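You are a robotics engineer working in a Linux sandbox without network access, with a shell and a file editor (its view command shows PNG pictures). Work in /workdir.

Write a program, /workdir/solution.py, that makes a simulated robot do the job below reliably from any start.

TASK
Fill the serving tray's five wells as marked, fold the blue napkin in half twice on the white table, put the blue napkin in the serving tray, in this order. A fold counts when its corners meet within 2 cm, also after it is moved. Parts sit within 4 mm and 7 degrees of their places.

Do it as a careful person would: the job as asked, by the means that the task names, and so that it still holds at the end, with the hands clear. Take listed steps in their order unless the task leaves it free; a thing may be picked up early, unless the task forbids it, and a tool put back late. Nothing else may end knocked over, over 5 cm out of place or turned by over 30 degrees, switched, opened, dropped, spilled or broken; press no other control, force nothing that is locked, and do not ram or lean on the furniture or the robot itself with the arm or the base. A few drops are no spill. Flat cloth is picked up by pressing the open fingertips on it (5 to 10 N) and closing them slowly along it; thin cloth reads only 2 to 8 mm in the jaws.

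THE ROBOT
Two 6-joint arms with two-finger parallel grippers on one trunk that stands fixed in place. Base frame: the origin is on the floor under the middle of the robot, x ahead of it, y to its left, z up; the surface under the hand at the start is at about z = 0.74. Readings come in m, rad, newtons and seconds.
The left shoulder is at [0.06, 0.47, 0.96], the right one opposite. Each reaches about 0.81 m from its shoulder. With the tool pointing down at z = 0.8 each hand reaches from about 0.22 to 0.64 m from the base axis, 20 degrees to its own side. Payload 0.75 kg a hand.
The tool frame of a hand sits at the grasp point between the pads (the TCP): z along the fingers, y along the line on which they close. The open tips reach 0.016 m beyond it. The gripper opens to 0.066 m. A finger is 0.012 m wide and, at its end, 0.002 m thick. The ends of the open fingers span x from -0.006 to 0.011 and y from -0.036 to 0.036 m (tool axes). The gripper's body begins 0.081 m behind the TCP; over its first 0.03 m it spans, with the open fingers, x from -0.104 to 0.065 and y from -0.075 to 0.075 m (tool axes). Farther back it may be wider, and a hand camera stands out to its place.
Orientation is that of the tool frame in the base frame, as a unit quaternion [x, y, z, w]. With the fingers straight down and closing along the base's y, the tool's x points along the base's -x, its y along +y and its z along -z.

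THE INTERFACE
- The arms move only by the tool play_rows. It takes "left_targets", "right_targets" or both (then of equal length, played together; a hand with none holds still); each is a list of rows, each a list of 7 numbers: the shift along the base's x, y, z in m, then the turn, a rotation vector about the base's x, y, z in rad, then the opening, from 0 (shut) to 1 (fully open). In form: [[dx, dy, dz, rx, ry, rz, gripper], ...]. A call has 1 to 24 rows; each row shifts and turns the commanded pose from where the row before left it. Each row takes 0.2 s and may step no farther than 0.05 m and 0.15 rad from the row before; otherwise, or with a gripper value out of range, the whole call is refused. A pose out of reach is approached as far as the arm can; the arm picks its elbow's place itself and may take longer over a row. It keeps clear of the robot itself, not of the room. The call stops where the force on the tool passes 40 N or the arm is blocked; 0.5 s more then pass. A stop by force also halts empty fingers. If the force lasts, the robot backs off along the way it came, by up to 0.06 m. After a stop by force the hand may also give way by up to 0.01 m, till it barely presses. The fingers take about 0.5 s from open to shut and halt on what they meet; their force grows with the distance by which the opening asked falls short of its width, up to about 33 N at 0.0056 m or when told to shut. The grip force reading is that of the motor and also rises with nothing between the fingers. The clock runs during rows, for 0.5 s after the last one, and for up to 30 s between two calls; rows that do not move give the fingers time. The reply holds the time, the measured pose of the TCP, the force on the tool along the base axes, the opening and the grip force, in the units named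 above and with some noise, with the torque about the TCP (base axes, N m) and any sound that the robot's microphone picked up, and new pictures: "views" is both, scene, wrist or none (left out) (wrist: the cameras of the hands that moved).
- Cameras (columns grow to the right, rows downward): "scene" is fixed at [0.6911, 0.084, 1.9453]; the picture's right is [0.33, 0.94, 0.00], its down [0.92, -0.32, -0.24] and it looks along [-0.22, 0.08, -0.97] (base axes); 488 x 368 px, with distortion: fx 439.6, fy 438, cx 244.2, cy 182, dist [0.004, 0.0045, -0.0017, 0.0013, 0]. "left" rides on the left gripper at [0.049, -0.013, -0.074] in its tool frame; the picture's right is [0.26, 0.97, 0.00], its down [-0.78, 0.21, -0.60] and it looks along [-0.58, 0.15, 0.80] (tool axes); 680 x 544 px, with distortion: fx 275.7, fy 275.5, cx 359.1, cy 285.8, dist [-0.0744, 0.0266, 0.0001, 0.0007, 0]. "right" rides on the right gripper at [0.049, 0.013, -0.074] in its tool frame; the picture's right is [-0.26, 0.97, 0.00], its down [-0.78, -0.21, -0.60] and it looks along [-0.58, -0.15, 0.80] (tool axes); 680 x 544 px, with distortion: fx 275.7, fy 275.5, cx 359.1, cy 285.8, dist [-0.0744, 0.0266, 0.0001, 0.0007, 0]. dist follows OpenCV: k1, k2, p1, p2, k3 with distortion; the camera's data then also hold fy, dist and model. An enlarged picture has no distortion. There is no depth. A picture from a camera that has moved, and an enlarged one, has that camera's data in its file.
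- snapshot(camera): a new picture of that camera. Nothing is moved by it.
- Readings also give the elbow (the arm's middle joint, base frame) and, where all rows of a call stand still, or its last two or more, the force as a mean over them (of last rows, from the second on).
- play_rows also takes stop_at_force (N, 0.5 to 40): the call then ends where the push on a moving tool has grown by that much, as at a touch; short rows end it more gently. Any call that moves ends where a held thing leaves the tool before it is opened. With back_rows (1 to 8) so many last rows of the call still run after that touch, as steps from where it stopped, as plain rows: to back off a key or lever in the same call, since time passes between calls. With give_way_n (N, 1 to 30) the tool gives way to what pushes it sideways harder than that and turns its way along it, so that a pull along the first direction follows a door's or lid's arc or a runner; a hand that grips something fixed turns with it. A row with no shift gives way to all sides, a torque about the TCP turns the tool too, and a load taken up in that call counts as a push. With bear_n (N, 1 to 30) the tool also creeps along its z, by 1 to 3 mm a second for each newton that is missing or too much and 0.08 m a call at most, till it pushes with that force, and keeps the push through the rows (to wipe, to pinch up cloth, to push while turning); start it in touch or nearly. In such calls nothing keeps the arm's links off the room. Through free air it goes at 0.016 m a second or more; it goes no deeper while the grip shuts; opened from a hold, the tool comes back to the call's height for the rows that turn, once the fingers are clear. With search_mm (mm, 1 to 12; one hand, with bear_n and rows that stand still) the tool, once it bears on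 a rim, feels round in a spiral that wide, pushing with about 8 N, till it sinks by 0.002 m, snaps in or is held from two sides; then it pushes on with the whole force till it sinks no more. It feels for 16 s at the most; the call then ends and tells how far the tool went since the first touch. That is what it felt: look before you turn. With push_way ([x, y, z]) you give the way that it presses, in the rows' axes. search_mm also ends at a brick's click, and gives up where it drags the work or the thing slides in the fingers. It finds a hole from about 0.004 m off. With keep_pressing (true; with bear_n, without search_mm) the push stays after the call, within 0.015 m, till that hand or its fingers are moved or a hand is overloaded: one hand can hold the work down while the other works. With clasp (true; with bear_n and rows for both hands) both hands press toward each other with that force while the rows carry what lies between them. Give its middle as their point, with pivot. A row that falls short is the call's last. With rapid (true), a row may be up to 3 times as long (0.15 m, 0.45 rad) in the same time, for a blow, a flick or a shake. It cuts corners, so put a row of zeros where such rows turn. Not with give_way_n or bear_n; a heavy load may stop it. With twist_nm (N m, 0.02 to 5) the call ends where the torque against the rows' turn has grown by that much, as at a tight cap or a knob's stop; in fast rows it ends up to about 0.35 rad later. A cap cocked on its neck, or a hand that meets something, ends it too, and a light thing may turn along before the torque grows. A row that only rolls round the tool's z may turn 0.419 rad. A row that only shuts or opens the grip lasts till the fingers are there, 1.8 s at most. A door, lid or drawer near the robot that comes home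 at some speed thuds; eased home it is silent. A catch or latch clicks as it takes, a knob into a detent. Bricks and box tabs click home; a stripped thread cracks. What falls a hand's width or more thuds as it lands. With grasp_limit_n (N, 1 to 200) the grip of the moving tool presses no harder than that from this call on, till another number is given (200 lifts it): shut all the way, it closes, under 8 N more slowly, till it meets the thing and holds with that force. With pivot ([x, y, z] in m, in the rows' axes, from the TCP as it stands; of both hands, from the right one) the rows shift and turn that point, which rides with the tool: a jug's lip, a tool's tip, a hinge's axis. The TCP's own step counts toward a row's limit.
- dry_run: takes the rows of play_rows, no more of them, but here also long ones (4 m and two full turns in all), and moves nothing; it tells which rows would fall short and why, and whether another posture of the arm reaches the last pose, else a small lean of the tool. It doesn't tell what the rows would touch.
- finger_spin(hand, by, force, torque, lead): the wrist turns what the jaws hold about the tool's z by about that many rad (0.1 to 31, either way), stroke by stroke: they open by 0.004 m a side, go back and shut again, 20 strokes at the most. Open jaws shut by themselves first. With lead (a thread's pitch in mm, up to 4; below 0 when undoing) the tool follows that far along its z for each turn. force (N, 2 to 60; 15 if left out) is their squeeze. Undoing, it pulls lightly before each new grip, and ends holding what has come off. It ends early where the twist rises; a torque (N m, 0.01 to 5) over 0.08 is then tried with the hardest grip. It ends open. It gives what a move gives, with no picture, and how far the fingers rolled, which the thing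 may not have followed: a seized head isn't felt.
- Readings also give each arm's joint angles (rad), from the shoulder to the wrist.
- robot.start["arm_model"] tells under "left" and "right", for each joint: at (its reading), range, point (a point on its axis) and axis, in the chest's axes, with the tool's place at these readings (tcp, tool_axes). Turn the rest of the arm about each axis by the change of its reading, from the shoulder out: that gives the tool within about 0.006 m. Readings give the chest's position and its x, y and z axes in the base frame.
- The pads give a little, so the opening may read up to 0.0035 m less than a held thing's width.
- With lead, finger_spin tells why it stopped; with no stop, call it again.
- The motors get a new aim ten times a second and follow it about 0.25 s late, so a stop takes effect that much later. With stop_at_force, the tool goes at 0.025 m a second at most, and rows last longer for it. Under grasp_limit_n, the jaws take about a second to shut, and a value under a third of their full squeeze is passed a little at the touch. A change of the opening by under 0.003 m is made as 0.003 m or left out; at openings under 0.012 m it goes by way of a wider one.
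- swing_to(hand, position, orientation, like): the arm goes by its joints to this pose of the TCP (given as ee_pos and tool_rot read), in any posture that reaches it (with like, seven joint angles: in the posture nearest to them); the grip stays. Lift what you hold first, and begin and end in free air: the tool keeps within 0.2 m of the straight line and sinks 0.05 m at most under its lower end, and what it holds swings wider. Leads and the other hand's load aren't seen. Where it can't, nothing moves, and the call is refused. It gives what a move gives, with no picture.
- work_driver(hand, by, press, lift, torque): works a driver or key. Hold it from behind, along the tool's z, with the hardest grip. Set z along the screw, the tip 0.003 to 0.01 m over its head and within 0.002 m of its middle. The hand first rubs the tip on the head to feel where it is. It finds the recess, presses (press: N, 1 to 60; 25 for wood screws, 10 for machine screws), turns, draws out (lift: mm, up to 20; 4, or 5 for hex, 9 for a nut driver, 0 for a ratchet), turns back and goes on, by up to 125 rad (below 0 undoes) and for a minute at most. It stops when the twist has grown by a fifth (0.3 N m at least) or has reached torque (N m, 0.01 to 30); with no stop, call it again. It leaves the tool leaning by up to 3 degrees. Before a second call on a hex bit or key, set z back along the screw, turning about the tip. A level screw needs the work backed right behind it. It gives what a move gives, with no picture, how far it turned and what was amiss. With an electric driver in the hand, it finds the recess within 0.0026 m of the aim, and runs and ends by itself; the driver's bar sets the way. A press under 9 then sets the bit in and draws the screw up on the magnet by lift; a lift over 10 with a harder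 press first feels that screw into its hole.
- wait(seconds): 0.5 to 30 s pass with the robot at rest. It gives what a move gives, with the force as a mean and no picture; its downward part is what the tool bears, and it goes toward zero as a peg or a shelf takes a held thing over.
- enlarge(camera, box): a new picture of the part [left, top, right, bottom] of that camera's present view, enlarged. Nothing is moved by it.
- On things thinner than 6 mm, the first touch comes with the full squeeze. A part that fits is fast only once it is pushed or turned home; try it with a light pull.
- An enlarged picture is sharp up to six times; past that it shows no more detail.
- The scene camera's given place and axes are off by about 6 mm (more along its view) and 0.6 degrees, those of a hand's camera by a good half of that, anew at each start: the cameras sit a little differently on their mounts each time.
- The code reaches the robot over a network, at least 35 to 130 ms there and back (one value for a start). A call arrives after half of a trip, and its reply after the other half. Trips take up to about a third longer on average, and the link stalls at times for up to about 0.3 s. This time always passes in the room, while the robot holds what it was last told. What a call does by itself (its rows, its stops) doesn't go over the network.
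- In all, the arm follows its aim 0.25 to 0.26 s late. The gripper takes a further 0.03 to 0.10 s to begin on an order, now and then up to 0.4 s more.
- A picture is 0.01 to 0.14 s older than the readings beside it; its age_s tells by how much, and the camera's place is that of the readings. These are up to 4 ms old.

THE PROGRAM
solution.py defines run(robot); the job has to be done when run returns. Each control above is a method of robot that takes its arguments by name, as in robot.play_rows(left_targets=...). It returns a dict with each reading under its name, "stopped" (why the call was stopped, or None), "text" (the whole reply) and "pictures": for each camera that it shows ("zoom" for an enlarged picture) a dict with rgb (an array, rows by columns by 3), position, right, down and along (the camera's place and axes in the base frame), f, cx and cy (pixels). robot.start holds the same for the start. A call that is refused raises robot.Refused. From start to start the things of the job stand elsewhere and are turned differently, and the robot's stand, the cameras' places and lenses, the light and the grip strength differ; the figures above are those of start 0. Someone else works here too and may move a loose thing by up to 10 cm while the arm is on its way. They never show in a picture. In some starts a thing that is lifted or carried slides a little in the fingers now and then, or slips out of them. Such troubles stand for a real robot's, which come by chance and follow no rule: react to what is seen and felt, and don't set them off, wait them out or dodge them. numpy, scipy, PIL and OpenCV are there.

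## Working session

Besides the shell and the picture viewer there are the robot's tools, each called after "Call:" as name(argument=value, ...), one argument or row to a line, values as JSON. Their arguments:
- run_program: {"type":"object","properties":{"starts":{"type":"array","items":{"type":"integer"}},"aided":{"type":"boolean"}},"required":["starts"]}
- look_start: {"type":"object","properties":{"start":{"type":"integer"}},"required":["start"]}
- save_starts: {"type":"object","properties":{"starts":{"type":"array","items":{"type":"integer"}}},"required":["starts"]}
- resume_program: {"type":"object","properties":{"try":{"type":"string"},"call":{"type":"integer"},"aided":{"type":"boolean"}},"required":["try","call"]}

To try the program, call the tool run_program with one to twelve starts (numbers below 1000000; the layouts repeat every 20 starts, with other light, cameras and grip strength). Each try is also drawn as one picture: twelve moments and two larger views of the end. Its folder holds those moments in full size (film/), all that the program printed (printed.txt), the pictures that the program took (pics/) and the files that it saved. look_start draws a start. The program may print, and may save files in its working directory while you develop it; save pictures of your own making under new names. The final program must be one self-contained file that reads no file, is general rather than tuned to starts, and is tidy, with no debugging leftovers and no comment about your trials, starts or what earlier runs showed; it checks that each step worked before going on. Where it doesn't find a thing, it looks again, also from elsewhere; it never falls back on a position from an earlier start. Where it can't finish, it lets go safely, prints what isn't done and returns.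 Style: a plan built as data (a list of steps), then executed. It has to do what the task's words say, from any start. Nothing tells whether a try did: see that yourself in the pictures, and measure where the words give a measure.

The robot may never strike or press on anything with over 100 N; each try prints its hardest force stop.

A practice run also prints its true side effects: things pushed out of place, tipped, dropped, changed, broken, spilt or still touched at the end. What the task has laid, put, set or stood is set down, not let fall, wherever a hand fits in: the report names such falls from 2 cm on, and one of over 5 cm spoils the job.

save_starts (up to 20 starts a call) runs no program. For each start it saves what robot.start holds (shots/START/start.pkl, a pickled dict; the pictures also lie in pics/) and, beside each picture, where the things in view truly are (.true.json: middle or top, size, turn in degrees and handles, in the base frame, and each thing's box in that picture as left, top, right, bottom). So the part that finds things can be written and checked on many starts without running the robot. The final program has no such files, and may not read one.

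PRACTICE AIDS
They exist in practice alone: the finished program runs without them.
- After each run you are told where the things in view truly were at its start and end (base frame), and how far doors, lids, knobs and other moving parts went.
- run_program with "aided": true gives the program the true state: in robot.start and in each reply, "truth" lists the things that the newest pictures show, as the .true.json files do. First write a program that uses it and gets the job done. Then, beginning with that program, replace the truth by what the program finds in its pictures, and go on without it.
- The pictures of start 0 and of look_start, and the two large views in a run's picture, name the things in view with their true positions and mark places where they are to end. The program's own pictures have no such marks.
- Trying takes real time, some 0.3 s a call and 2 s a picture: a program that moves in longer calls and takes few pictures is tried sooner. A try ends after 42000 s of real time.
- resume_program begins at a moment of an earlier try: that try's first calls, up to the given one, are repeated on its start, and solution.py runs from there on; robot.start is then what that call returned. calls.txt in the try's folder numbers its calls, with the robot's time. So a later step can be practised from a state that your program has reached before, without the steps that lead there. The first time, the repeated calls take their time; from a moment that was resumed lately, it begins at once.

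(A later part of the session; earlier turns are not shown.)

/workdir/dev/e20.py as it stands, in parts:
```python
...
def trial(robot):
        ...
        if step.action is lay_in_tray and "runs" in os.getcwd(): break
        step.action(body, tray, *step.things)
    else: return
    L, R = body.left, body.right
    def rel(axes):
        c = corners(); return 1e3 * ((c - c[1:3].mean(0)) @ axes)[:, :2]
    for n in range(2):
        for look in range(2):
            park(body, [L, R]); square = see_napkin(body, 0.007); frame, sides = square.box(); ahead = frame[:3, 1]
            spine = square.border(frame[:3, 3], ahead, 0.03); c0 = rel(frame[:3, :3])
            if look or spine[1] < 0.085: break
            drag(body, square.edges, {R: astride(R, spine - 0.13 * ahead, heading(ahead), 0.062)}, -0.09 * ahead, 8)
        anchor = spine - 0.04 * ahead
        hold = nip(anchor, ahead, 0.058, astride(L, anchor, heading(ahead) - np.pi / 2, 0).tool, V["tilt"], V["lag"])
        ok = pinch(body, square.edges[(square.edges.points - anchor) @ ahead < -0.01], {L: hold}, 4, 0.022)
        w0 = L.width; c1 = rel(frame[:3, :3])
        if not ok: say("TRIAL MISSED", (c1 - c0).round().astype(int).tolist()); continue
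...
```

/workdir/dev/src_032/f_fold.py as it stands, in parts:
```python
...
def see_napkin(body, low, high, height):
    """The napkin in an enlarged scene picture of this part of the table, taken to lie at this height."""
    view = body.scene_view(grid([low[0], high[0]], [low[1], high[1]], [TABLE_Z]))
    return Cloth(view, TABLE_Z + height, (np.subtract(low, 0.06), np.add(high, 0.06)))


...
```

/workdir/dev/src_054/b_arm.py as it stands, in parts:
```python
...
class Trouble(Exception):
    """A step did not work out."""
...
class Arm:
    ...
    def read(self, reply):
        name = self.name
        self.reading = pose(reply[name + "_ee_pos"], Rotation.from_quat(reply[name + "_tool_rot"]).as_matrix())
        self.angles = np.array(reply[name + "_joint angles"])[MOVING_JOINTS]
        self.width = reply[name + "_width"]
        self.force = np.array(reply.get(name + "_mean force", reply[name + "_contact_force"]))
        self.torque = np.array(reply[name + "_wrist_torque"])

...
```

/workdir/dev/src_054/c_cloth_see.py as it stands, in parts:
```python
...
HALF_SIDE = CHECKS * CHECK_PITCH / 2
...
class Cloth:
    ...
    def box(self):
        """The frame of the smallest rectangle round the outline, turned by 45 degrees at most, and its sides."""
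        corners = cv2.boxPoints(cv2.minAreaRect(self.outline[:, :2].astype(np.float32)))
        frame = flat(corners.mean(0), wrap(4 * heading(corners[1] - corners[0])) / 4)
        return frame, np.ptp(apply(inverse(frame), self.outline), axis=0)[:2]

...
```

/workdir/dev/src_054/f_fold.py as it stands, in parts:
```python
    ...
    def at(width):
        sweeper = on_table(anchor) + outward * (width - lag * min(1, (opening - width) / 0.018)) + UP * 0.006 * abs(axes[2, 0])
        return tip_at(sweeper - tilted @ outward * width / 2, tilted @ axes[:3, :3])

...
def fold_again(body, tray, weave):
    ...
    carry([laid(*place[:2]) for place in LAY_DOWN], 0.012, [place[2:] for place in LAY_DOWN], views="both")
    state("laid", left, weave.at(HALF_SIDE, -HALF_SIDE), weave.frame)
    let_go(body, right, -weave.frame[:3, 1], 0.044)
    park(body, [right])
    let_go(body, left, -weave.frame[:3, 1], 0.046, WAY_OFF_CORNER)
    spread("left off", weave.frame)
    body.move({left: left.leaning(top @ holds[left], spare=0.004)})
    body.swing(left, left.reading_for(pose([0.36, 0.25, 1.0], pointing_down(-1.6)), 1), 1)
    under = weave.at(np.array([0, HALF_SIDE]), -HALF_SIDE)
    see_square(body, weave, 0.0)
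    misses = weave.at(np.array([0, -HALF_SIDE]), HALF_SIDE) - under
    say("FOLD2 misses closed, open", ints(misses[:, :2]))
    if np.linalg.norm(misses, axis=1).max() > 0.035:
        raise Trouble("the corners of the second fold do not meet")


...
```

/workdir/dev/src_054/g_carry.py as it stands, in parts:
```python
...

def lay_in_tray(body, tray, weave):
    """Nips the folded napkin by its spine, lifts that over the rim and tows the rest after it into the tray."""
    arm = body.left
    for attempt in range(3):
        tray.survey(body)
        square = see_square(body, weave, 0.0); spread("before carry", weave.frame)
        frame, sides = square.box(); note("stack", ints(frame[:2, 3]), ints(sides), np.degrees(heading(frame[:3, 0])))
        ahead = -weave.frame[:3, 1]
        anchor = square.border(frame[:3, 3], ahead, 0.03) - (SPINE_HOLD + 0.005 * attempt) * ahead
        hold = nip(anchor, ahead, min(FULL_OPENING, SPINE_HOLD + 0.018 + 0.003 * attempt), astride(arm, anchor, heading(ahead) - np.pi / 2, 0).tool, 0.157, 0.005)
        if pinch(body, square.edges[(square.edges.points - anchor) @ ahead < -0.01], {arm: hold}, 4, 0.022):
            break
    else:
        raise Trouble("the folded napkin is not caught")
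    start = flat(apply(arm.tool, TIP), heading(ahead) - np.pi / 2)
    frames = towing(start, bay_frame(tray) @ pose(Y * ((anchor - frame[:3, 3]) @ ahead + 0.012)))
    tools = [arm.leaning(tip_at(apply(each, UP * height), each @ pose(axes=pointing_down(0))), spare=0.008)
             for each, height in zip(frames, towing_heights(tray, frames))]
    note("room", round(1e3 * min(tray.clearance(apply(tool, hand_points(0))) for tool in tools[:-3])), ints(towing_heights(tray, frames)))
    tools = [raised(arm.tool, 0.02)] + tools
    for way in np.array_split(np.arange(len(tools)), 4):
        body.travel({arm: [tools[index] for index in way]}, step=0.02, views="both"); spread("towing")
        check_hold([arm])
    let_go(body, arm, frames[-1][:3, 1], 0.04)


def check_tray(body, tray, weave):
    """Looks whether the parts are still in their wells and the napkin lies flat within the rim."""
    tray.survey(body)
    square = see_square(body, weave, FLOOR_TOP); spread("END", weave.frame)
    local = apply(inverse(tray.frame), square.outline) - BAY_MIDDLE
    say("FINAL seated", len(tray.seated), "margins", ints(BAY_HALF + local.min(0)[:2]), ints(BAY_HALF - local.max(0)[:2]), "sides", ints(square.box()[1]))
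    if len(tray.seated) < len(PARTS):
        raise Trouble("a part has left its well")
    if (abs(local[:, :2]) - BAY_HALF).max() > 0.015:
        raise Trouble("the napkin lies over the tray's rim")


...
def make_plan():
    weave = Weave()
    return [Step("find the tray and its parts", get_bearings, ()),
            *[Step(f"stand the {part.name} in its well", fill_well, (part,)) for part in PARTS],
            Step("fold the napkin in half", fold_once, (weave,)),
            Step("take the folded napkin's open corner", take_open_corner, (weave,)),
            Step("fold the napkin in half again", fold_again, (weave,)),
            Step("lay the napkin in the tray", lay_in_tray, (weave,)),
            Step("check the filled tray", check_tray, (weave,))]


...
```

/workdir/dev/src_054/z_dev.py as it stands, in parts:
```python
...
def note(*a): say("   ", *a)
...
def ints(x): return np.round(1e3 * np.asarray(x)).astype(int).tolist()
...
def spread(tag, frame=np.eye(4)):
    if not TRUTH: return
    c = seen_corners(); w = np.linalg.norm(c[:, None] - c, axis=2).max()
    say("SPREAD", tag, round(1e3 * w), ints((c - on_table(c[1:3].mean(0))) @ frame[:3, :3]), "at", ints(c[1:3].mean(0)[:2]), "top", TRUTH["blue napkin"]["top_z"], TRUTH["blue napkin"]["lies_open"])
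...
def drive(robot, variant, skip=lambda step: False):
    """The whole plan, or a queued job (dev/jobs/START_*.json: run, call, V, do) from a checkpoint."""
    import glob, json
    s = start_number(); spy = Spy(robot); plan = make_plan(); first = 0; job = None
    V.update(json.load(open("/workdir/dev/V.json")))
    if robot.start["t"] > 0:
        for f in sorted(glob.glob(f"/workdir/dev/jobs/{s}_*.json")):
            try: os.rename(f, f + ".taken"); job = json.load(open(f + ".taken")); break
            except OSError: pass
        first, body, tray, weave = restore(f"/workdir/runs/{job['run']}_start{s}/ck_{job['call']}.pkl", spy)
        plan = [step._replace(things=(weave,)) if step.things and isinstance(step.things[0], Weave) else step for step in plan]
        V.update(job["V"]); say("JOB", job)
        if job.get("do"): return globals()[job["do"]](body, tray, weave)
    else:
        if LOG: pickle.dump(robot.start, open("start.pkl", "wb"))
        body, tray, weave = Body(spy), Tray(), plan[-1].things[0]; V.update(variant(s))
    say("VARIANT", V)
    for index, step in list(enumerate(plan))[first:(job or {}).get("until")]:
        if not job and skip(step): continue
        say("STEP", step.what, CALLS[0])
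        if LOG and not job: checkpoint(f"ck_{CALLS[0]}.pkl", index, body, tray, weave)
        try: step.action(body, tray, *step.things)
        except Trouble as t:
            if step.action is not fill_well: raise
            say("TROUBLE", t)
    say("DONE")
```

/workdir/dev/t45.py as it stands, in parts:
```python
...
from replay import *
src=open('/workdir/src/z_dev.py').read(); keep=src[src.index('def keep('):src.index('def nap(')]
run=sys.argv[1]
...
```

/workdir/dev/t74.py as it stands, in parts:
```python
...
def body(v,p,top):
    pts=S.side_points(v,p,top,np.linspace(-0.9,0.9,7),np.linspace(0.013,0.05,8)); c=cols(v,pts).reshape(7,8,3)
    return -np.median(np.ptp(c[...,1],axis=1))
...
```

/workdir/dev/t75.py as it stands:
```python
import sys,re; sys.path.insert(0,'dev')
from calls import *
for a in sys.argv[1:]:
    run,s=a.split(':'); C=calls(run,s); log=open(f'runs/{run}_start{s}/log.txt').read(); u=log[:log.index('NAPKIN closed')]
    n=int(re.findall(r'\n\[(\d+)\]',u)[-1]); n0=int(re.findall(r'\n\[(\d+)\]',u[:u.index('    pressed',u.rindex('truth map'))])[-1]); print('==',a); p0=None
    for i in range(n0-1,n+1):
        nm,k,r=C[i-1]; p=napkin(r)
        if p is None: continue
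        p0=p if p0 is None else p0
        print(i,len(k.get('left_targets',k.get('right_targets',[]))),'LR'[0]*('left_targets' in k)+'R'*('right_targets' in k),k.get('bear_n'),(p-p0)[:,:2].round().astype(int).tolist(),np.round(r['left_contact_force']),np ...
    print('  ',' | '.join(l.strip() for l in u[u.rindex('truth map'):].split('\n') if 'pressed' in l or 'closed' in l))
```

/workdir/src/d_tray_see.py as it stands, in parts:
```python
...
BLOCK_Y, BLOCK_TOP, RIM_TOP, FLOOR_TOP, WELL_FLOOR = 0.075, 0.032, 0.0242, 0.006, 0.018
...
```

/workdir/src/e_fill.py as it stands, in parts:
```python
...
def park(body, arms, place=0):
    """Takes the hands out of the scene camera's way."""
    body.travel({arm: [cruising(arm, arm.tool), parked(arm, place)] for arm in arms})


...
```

```bash
cd /workdir && python3 - <<'EOF'
import re
p='src/f_fold.py'; s=open(p).read()
old=s[s.index("    under = weave.at(np.array([0, HALF_SIDE]), -HALF_SIDE)"):]
new='''    see_square(body, 0.0)


def see_square(body, floor):
    """Looks at the napkin with the hands out of the way, and makes sure that it lies folded to a quarter."""
    for place in (0, 1):
        park(body, body.arms.values(), place)
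        try:
            square = see_napkin(body, floor + 0.007); note("square", ints(square.box()[1]))
            if abs(square.box()[1] - HALF_SIDE).max() > 0.038:
                raise Trouble("the napkin does not lie folded with its corners together")
            return square
        except Trouble:
            if place:
                raise
'''
s=s.replace(old,new); open(p,'w').write(s)
p='src/g_carry.py'; s=open(p).read()
s=s.replace('def lay_in_tray(body, tray, weave):','def lay_in_tray(body, tray):')
s=s.replace('square = see_square(body, weave, 0.0); spread("before carry", weave.frame)','square = see_square(body, 0.0); spread("before carry")')
s=s.replace('ahead = -weave.frame[:3, 1]','ahead = frame[:3, 1]')
s=s.replace('def check_tray(body, tray, weave):','def check_tray(body, tray):')
s=s.replace('square = see_square(body, weave, FLOOR_TOP); spread("END", weave.frame)','square = see_square(body, FLOOR_TOP); spread("END")')
s=s.replace('lay_in_tray, (weave,))','lay_in_tray, ())').replace('check_tray, (weave,))','check_tray, ())')
open(p,'w').write(s)
p='src/z_dev.py'; s=open(p).read()
s=s.replace('plan[-1].things[0]','plan[-3].things[0]'); open(p,'w').write(s)
EOF
python3 dev/t50.py 036 037 038 039 040 041 042 043 044 045 046 047 049 050 051 052 053 054; python3 dev/t75.py 054:147 043:61 046:68 046:77 054:127
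```

```text
119 retries 0
043_start61 1 [325, 287] ['2.2', '2.7'] [3, 17] [12, 18] ['[14, 190, 1, 180]']
54_start147 1 [296, 323] ['2.2', '1.9'] [2, 10] [2, 12] ['[-1, 179, 2, 179]']
046_start68 1 [297, 320] ['3.5', '2.0'] [10, 6] [2, 6] ['[1, 179, 2, 179]']
/037_start0 1 [321, 306] ['4.9', '2.7'] [22, -7] [-20, -4] ['[-2, 179, 1, 179]']
046_start77 1 [322, 310] ['2.1', '3.7'] [20, -3] [-8, -4] ['[3, 177, 1, 179]']
037_start17 1 [317, 322] ['4.0', '2.0'] [17, -13] [-34, -10] ['[-16, 179, -2, 178]']
038_start10 1 [318, 322] ['1.7', '3.7'] [12, 4] [0, 4] ['[0, 182, 2, 180]']
047_start61 1 [318, 322] ['1.6', '2.4'] [11, 5] [0, 6] ['[0, 181, 1, 180]']
54_start136 1 [318, 322] ['1.9', '2.3'] [12, 4] [0, 4] ['[-1, 179, 2, 179]']
/036_start4 1 [319, 321] ['1.7', '2.0'] [14, 4] [0, 6] ['[-1, 179, 1, 177]']
038_start17 1 [321, 322] ['2.4', '4.4'] [13, 6] [4, 6] ['[1, 181, 2, 179]']
039_start40 1 [321, 323] ['2.0', '2.0'] [15, 5] [2, 6] ['[0, 180, 1, 177]']
036_start18 1 [323, 323] ['1.8', '1.8'] [13, 5] [4, 2] ['[1, 180, 1, 180]']
043_start60 1 [323, 323] ['2.0', '2.0'] [13, 5] [2, 4] ['[0, 179, 2, 177]']
045_start70 1 [323, 323] ['2.3', '2.3'] [10, 6] [2, 6] ['[-1, 179, 1, 179]']
046_start67 1 [323, 323] ['2.0', '2.0'] [12, 3] [0, 4] ['[0, 181, 3, 180]']
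[[  2. -13. -34. -12.]
 [  8.   2.  -2.   2.]
 [ 13.   5.   2.   4.]
 [ 20.   6.   2.   6.]
 [ 25.  17.  12.  18.]]
== 054:147
78 4 LR None [[0, 0], [0, 0], [0, 0], [0, 0]] [ 2. -2.  3.] [-2. -0.  2.] 46.0 46.0
79 9 LR 4 [[2, 0], [2, 0], [0, 0], [0, 0]] [-8.  8.  6.] [-8. -3.  8.] 46.0 45.7
80 4 LR None [[2, 0], [1, 0], [0, 0], [0, 0]] [-0. -0. -5.] [-2. -1. -5.] 46.0 46.0
81 4 LR None [[2, 0], [1, 0], [0, 0], [0, 0]] [-1.  2.  3.] [2. 1. 4.] 46.0 46.0
82 9 LR 4 [[3, 0], [2, 0], [0, 0], [0, 0]] [-6.  5.  9.] [-2. -1.  8.] 46.2 45.9
83 14 LR 4 [[43, 8], [20, 10], [-17, 3], [-21, 4]] [-8.  8.  7.] [-3. -2.  7.] 2.2 1.9
   pressed left [-2.1  0.6  1.9] [ 0.2  0.4 -0.2] | pressed right [-2.5 -2.8  0.9] [-0.4  0.3  0. ] | pressed left [-1.9 -3.7  1.9] [-0.2 -0.2 -0.3] | pressed right [0.8 1.2 1.1] [-0.  -0.1  0.5] | closed left [-1.6 -4.   1.9] [-0.3 -0.3  0. ] WIDTH 2.2 | closed right [1.6 1.4 1. ] [ 0.1 -0.2  0.5] WIDTH 1.9
== 043:61
82 4 LR None [[0, 0], [0, 0], [0, 0], [0, 0]] [-12.   9.   3.] [0. 1. 2.] 47.0 46.4
83 9 LR 4 [[3, 1], [0, 0], [0, 0], [-1, -1]] [-11.  10.   7.] [ 1. -0.  9.] 47.0 46.4
84 14 LR 4 [[21, -10], [25, -11], [-46, -7], [-16, -14]] [-5.  4.  7.] [3. 1. 7.] 2.2 2.7
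   pressed left [ 1.3 -1.8  3.4] [-0.4 -0.4 -0.1] | pressed right [-0.9 -0.5  2.5] [-0.2  0.  -0.1] | closed left [ 1.4 -4.   3.1] [-0.6 -0.6 -0.5] WIDTH 2.2 | closed right [-1.  -0.   2.6] [-0.2 -0.1  0. ] WIDTH 2.7
== 046:68
10 4 LR None [[0, 0], [0, 0], [0, 0], [0, 0]] [ 2. -2.  3.] [0. 1. 2.] 45.8 47.8
11 9 LR 4 [[3, 0], [3, -1], [-1, 0], [0, 0]] [-7.  9.  6.] [-2. -0.  9.] 45.8 44.9
12 4 L None [[2, 0], [3, -1], [-1, 0], [0, 0]] [ 0. -0. -5.] [-1.  1.  8.] 45.8 47.6
13 4 L None [[2, -1], [3, -2], [-1, 0], [0, 0]] [ 2. -2.  4.] [1. 0. 9.] 45.8 44.7
14 9 L 4 [[3, -1], [3, -2], [-1, 0], [0, 0]] [-4.  3.  8.] [-2. -1.  9.] 45.8 44.7
15 4 L None [[2, -1], [4, -2], [-1, 0], [0, 0]] [ 4. -6. -4.] [0. 1. 8.] 45.8 44.7
16 4 L None [[2, -1], [3, -1], [-1, 0], [0, 0]] [ 2. -1.  3.] [-1.  0.  9.] 45.8 47.6
17 9 L 4 [[3, -1], [4, -2], [-1, 0], [0, 0]] [-2.  3.  8.] [-2. -1.  9.] 45.8 44.7
18 14 LR 4 [[44, 4], [22, 7], [-19, 3], [-20, 3]] [ 5. -6.  8.] [2. 1. 7.] 3.5 2.0
   pressed left [-2.9  1.4  1.5] [ 0.5  0.8 -0.2] | pressed right [ 0.9 -1.8  0.2] [-0.1 -0.1  0.1] | pressed left [3.6 2.4 1.3] [-0.1 -0.5  0.4] | pressed left [-1.4 -2.9  1.2] [-0.4  0.1  0.1] | closed left [-1.4 -3.9  1.2] [-0.4 -0.  -0.7] WIDTH 3.5 | closed right [ 1.9 -2.2  0. ] [-0.2 -0.1  0.3] WIDTH 2.0
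== 046:77
18 4 LR None [[0, 0], [0, 0], [0, 0], [0, 0]] [ 3. -1.  2.] [-1. -2.  3.] 46.9 47.6
19 9 LR 4 [[-1, -1], [3, -1], [1, 1], [0, 1]] [-6.  5.  7.] [-1. -2.  6.] 46.7 47.4
20 14 LR 4 [[17, -3], [25, -2], [-22, -2], [-19, -1]] [1. 0. 8.] [3. 2. 7.] 2.1 3.7
   pressed left [-0.8  1.5  2.7] [ 0.4  0.3 -0. ] | pressed right [-1.1  1.2  2.4] [ 0.1 -0.  -0. ] | closed left [-0.2  1.3  2.6] [ 0.3  0.3 -0.3] WIDTH 2.1 | closed right [-1.1  2.3  2.2] [ 0.3 -0.1 -0.2] WIDTH 3.7
== 054:127
71 4 LR None [[0, 0], [0, 0], [0, 0], [0, 0]] [0. 0. 3.] [2. 0. 2.] 47.8 47.0
72 9 LR 4 [[3, 0], [1, 0], [0, 0], [-1, 1]] [1. 1. 6.] [-4. -2.  8.] 44.8 46.8
73 4 L None [[3, 0], [1, 0], [0, 0], [0, 1]] [ 0. -0. -5.] [-3. -2.  8.] 47.8 46.8
74 4 L None [[3, 0], [1, 0], [0, 0], [0, 1]] [-2.  2.  2.] [-3. -1.  7.] 47.8 46.8
75 9 L 4 [[3, 0], [1, 0], [0, 0], [-1, 1]] [-3.  1.  6.] [-3. -2.  7.] 47.6 46.8
76 4 L None [[3, 0], [1, 0], [0, 0], [0, 1]] [ 1. -1. -4.] [-3. -2.  8.] 47.6 46.8
77 4 L None [[3, 0], [1, 0], [0, 0], [0, 1]] [ 1. -0.  2.] [-3. -1.  7.] 47.6 46.8
78 9 L 4 [[6, 1], [1, 1], [0, -1], [-1, 0]] [-8.  6.  7.] [-2. -2.  7.] 46.4 46.8
79 14 LR 4 [[25, 0], [18, 0], [-20, -4], [-15, -3]] [-8.  7.  6.] [-5. -3.  7.] 2.2 1.8
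   pressed left [-2.2 -0.2  2.8] [ 0.1  0.2 -0.4] | pressed right [-1.8 -1.5  2.4] [-0.4  0.2  0.4] | pressed left [-1.  -0.7  2.9] [0.1 0.6 0.7] | pressed left [0.7 2.7 2.7] [ 0.1 -0.1 -0.4] | closed left [2.1 0.5 2.9] [-0.1 -0.6 -0.9] WIDTH 2.2 | closed right [-1.4 -1.1  2.3] [-0.4 -0.1  0.7] WIDTH 1.8
```

```bash
cd /workdir && dev/build.sh dev/e24.py && cat src/d_tray_see.py | sed -n 170,340p
```

```text
built
    return points, unit(np.cross(np.roll(points, -1, 0) - np.roll(points, 1, 0), points - view.camera[:3, 3]))


def stepped(points, frame, steps):
    """The points after each of these small steps of the frame."""
    return points + steps[:, None, :3] + np.cross(steps[:, None, 3:], points - frame[:3, 3])


def outline_colours(view, part, frame, steps, width):
    """The log colours just inside and just outside the part's outline after each of the steps, and which are in view."""
    points, outward = outline(view, part, frame)
    pixels = [view.project(stepped(points, frame, steps) + side * width * outward) for side in (-1, 1)]
    return *(np.log(view.colour(each) + 8) for each in pixels), view.sees(pixels[1])


def outline_match(view, part, frame, steps, width):
    """How well the picture shows the part's outline after each of the steps, against any background."""
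    inner, outer, seen = outline_colours(view, part, frame, steps, 0.7 * width)
    return (np.tanh(np.linalg.norm(inner - outer, axis=-1) / 0.5) * seen).sum(1) / np.maximum(seen.sum(1), 24)


def shows_top(view, part, top):
    """Whether the camera sees enough of the part's top to place it; a cap that is seen nearly edge-on does not do."""
    return part.wall or unit(view.camera[:3, 3] - top[:3, 3]) @ top[:3, 2] > 0.4


def close_match(view, part, frame, steps, width):
    """Like top_match, but from near by: by both edges of a rim, or by the holes in a cap."""
    if part.wall:
        radii = part.radius + 0.45 * np.array([width, -width] * 2) - [0, 0, part.wall, part.wall]
        colours, _ = circle_colours(view, frame, steps, radii, 48)
        return np.tanh(np.linalg.norm(colours[:, ::2] - colours[:, 1::2], axis=-1) / (2 * part.contrast)).mean((1, 2))
    colours, _ = circle_colours(view, frame @ pose(UP * CAP_RISE), steps, HOLE_RING + np.array([0, -0.002, 0.002]), 48)
    light = colours.mean(-1)
    dark = np.tanh((light[:, 1:].min(1) - light[:, 0]) / 0.5)
    dark -= np.maximum(np.roll(dark, 3, 1), np.roll(dark, -3, 1)).clip(0)
    return dark.clip(0).reshape(len(steps), part.holes, -1).mean(1).max(1)


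def hue_match(view, part, colours):
    """Near 1 for those of the log colours that have the hue of the part's side."""
    colours = colours - np.log(view.whites + 8)
    return np.exp(-((colours[..., ::2] - colours[..., 1:2] - part.hue) ** 2).sum(-1) / (0.1 + 0.3 * np.dot(part.hue, part.hue)))


def side_points(view, part, top, angles, depths):
    """Points on the part's side, at these angles from where it faces the camera and these depths below its top."""
    facing = heading(apply(inverse(top), view.camera[:3, 3]))
    return apply(top, [part.foot * level(facing + angle) - UP * depth for angle in angles for depth in depths])


def side_match(view, part, frame, steps, width):
    """How well the picture shows the lying part after each of the steps: by its hue, its outline and a shaker's cap."""
    inner, outer, _ = outline_colours(view, part, frame, steps, width + 0.002)
    change = inner - outer - 0.85 * (inner - outer).mean(-1, keepdims=True)
    depths = np.r_[0.003, 0.006, np.linspace(0.3, 0.85, 4) * part.height]
    points = side_points(view, part, frame, np.linspace(-0.8, 0.8, 5), depths)
    colours = np.log(view.colour(view.project(stepped(points, frame, steps))) + 8).reshape(len(steps), 5, -1, 3)
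    score = np.sqrt(hue_match(view, part, colours).mean((1, 2)))
    score *= (np.tanh(np.linalg.norm(change, axis=-1) / 0.2) * np.sqrt(hue_match(view, part, inner))).mean(1)
    if part.holes:
        light = np.quantile(colours[..., 1], 0.3, axis=1) - np.log(view.white)
        cap, side = light[:, :2].mean(1), light[:, 2:].mean(1)
        apart = np.tanh((side + 0.65) / 0.25)
        score *= (0.8 + 0.2 * np.tanh(np.sign(apart) * (side - cap) / 0.3)) * (0.5 + 0.5 * abs(apart))
    return score


def refine_top(view, part, frame, ways, reach, match=top_match):
    """The frame of the part's top, sought up to reach along each of the ways (steps of length 1), and its match."""
    for spacing, width in ((0.0015 if match is top_match else 0.001, 0.0014), (0.0004, 0.001), (0.00015, 0.0008)):
        offsets = spacing * np.arange(-round(reach / spacing), round(reach / spacing) + 1)
        steps = grid(*[offsets] * len(ways)) @ ways
        scores = match(view, part, frame, steps, width)
        frame, reach = nudged(frame, steps[scores.argmax()]), spacing
    return frame, scores.max()


def side_light(views, part, top):
    """How light the part's side is, from the pictures that show it; lying, it is better lit and gleams along its middle."""
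    lights, weights = [], []
    for view in views:
        eye = apply(inverse(top), view.camera[:3, 3])
        angles = (-0.7, 0.7) if lies(top) else (0.0,)
        pixels = view.project(side_points(view, part, top, angles, np.linspace(0.02, 0.04, 6)))
        lights.append(view.colour(pixels)[:, 2].reshape(-1, 6).mean(1).min() / view.white / len(angles))
        weights.append(view.sees(pixels).all() * np.clip((np.hypot(*eye[:2]) - part.radius) / np.linalg.norm(eye), 0, 0.37))
    return np.average(lights, weights=np.square(weights) + 1e-9)


def cap_contrast(view, part, top):
    """How much a shaker's side just below its top differs from that farther down, as it does at the cap."""
    points = side_points(view, part, top, np.linspace(-0.9, 0.9, 7), (0.0035, 0.006, 0.013, 0.016))
    light = np.log(view.colour(view.project(points))[:, 1] + 8).reshape(7, 2, 2).mean(2)
    return np.median(abs(light[:, 0] - light[:, 1]))


def refine_lying(view, part, top, tray, reach):
    """The frame of the top of the part that lies about there, its match, and how well its taper or its cap fits."""
    for _ in range(4):
        top, match = refine_top(view, part, top, ROLLING_WAYS, reach, side_match)
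        resting = propped(part, top, tray)
        if abs(resting[2, 2] - top[2, 2]) < 0.06:
            break
        top = resting
    fine, fit = refine_top(view, part, top, ROLLING_WAYS, 0.003, outline_match)
    return fine, match, cap_contrast(view, part, top) + cap_contrast(view, part, fine) if part.holes else fit


def refine_either_way(view, part, top, tray, reach):
    """The same if the part may also lie the other way round; it has to be seen from its side."""
    ends = axis_points(part, top)
    reversed_top = lying(part, np.r_[ends[1, :2], ends[:, 2].min() - part.foot], heading(-top[:3, 2]))
    tops, matches, fits = zip(*[refine_lying(view, part, guess, tray, reach) for guess in (top, reversed_top)])
    note("ends", [(round(float(e), 2), round(float(m), 2), round(np.degrees(heading(t[:3, 2]))), round(np.degrees(np.arccos(t[2, 2])))) for e, t, m in zip(fits, tops, matches)])
    return tops[np.argmax(fits)], max(matches), max(fits)


def spot_standing(view, part, tray, places):
    """The frame of the part's top where it seems most to stand at one of the places, and its match."""
    off_rim = abs((abs(apply(inverse(tray), places)[:, :2]) - TRAY_HALF).max(1) + 0.0045) > 0.0045 + 0.7 * part.foot
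    frame, steps = pose(UP * part.height), np.c_[places, 0 * places][off_rim]
    scores = np.concatenate([top_match(view, part, frame, chunk, 0.0015) for chunk in np.array_split(steps, 20)])
    top, match = refine_top(view, part, nudged(frame, steps[scores.argmax()]), np.eye(6)[:2], 0.003)
    return top, (match + scores.max()) / 2


def spot_lying(view, part, tray, places):
    """The same for a part that lies on its side; its match is lowered to compare with that of a standing one."""
    colours = np.log(view.colour(view.project(places + UP * part.radius), 3) + 8)
    places = places[np.argsort(-hue_match(view, part, colours))[:max(1, (hue_match(view, part, colours) > 0.4).sum())]]
    guesses, middle = [], view.on_plane(view.size / 2, TABLE_Z)[0]
    for yaw in np.radians(np.arange(0, 360, 15)):
        chunks = np.array_split(np.c_[places - middle, 0 * places], len(places) // 500 + 1)
        scores = np.concatenate([side_match(view, part, lying(part, middle, yaw), chunk, 0.002) for chunk in chunks])
        guesses.append((scores.max(), places[scores.argmax()], yaw))
    options = [refine_either_way(view, part, lying(part, place, yaw), tray, 0.005)
               for _, place, yaw in sorted(guesses, key=lambda guess: -guess[0])[:2]]
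    top, match, _ = max(options, key=lambda option: option[1])
    return top, match - (0.18 if part.wall else 0.08)


def spot_part(view, part, tray, others, mistakes):
    """The frame of the part's top on or near the tray, clear of the tops of the others; None if it is not seen.

    A find outside the bay counts for less, and so does one that is like an earlier mistake.
    """
    best = (LEAST_MATCH, None)
    for in_bay in (True, False):
        for spot, spacing in ((spot_standing, 0.002), (spot_lying, 0.004)):
            offsets = np.arange(-0.24, 0.24, spacing)
            places = grid(offsets, offsets, [0])
            places = places[(beyond_bay(places) < -0.5 * part.foot) == in_bay]
            places = apply(tray, places + np.outer(ground_height(places), UP))
            for other, top in others.items():
                for point in axis_points(other, top)[:, :2]:
                    places = places[np.linalg.norm(places[:, :2] - point, axis=1) > 0.9 * (part.radius + other.radius)]
            top, match = spot(view, part, tray, places)
            local = inverse(tray) @ top
            beyond = beyond_bay(axis_points(part, local))
            match -= 0.1 * (beyond.max() > 0.004 if local[2, 2] < 0.15 else beyond[2] > -0.5 * part.foot)
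            match -= 0.15 * sum(lies(each) == lies(top) and np.linalg.norm(gap(each, local)[:2]) < 0.01 for each in mistakes)
            note("spotted", part.name, spot.__name__, in_bay, round(match, 2), 1e3 * top[:3, 3])
            best = max(best, (match, top), key=lambda option: option[0])
            if best[0] > SURE_MATCH:
                return best[1]
    return best[1]
```

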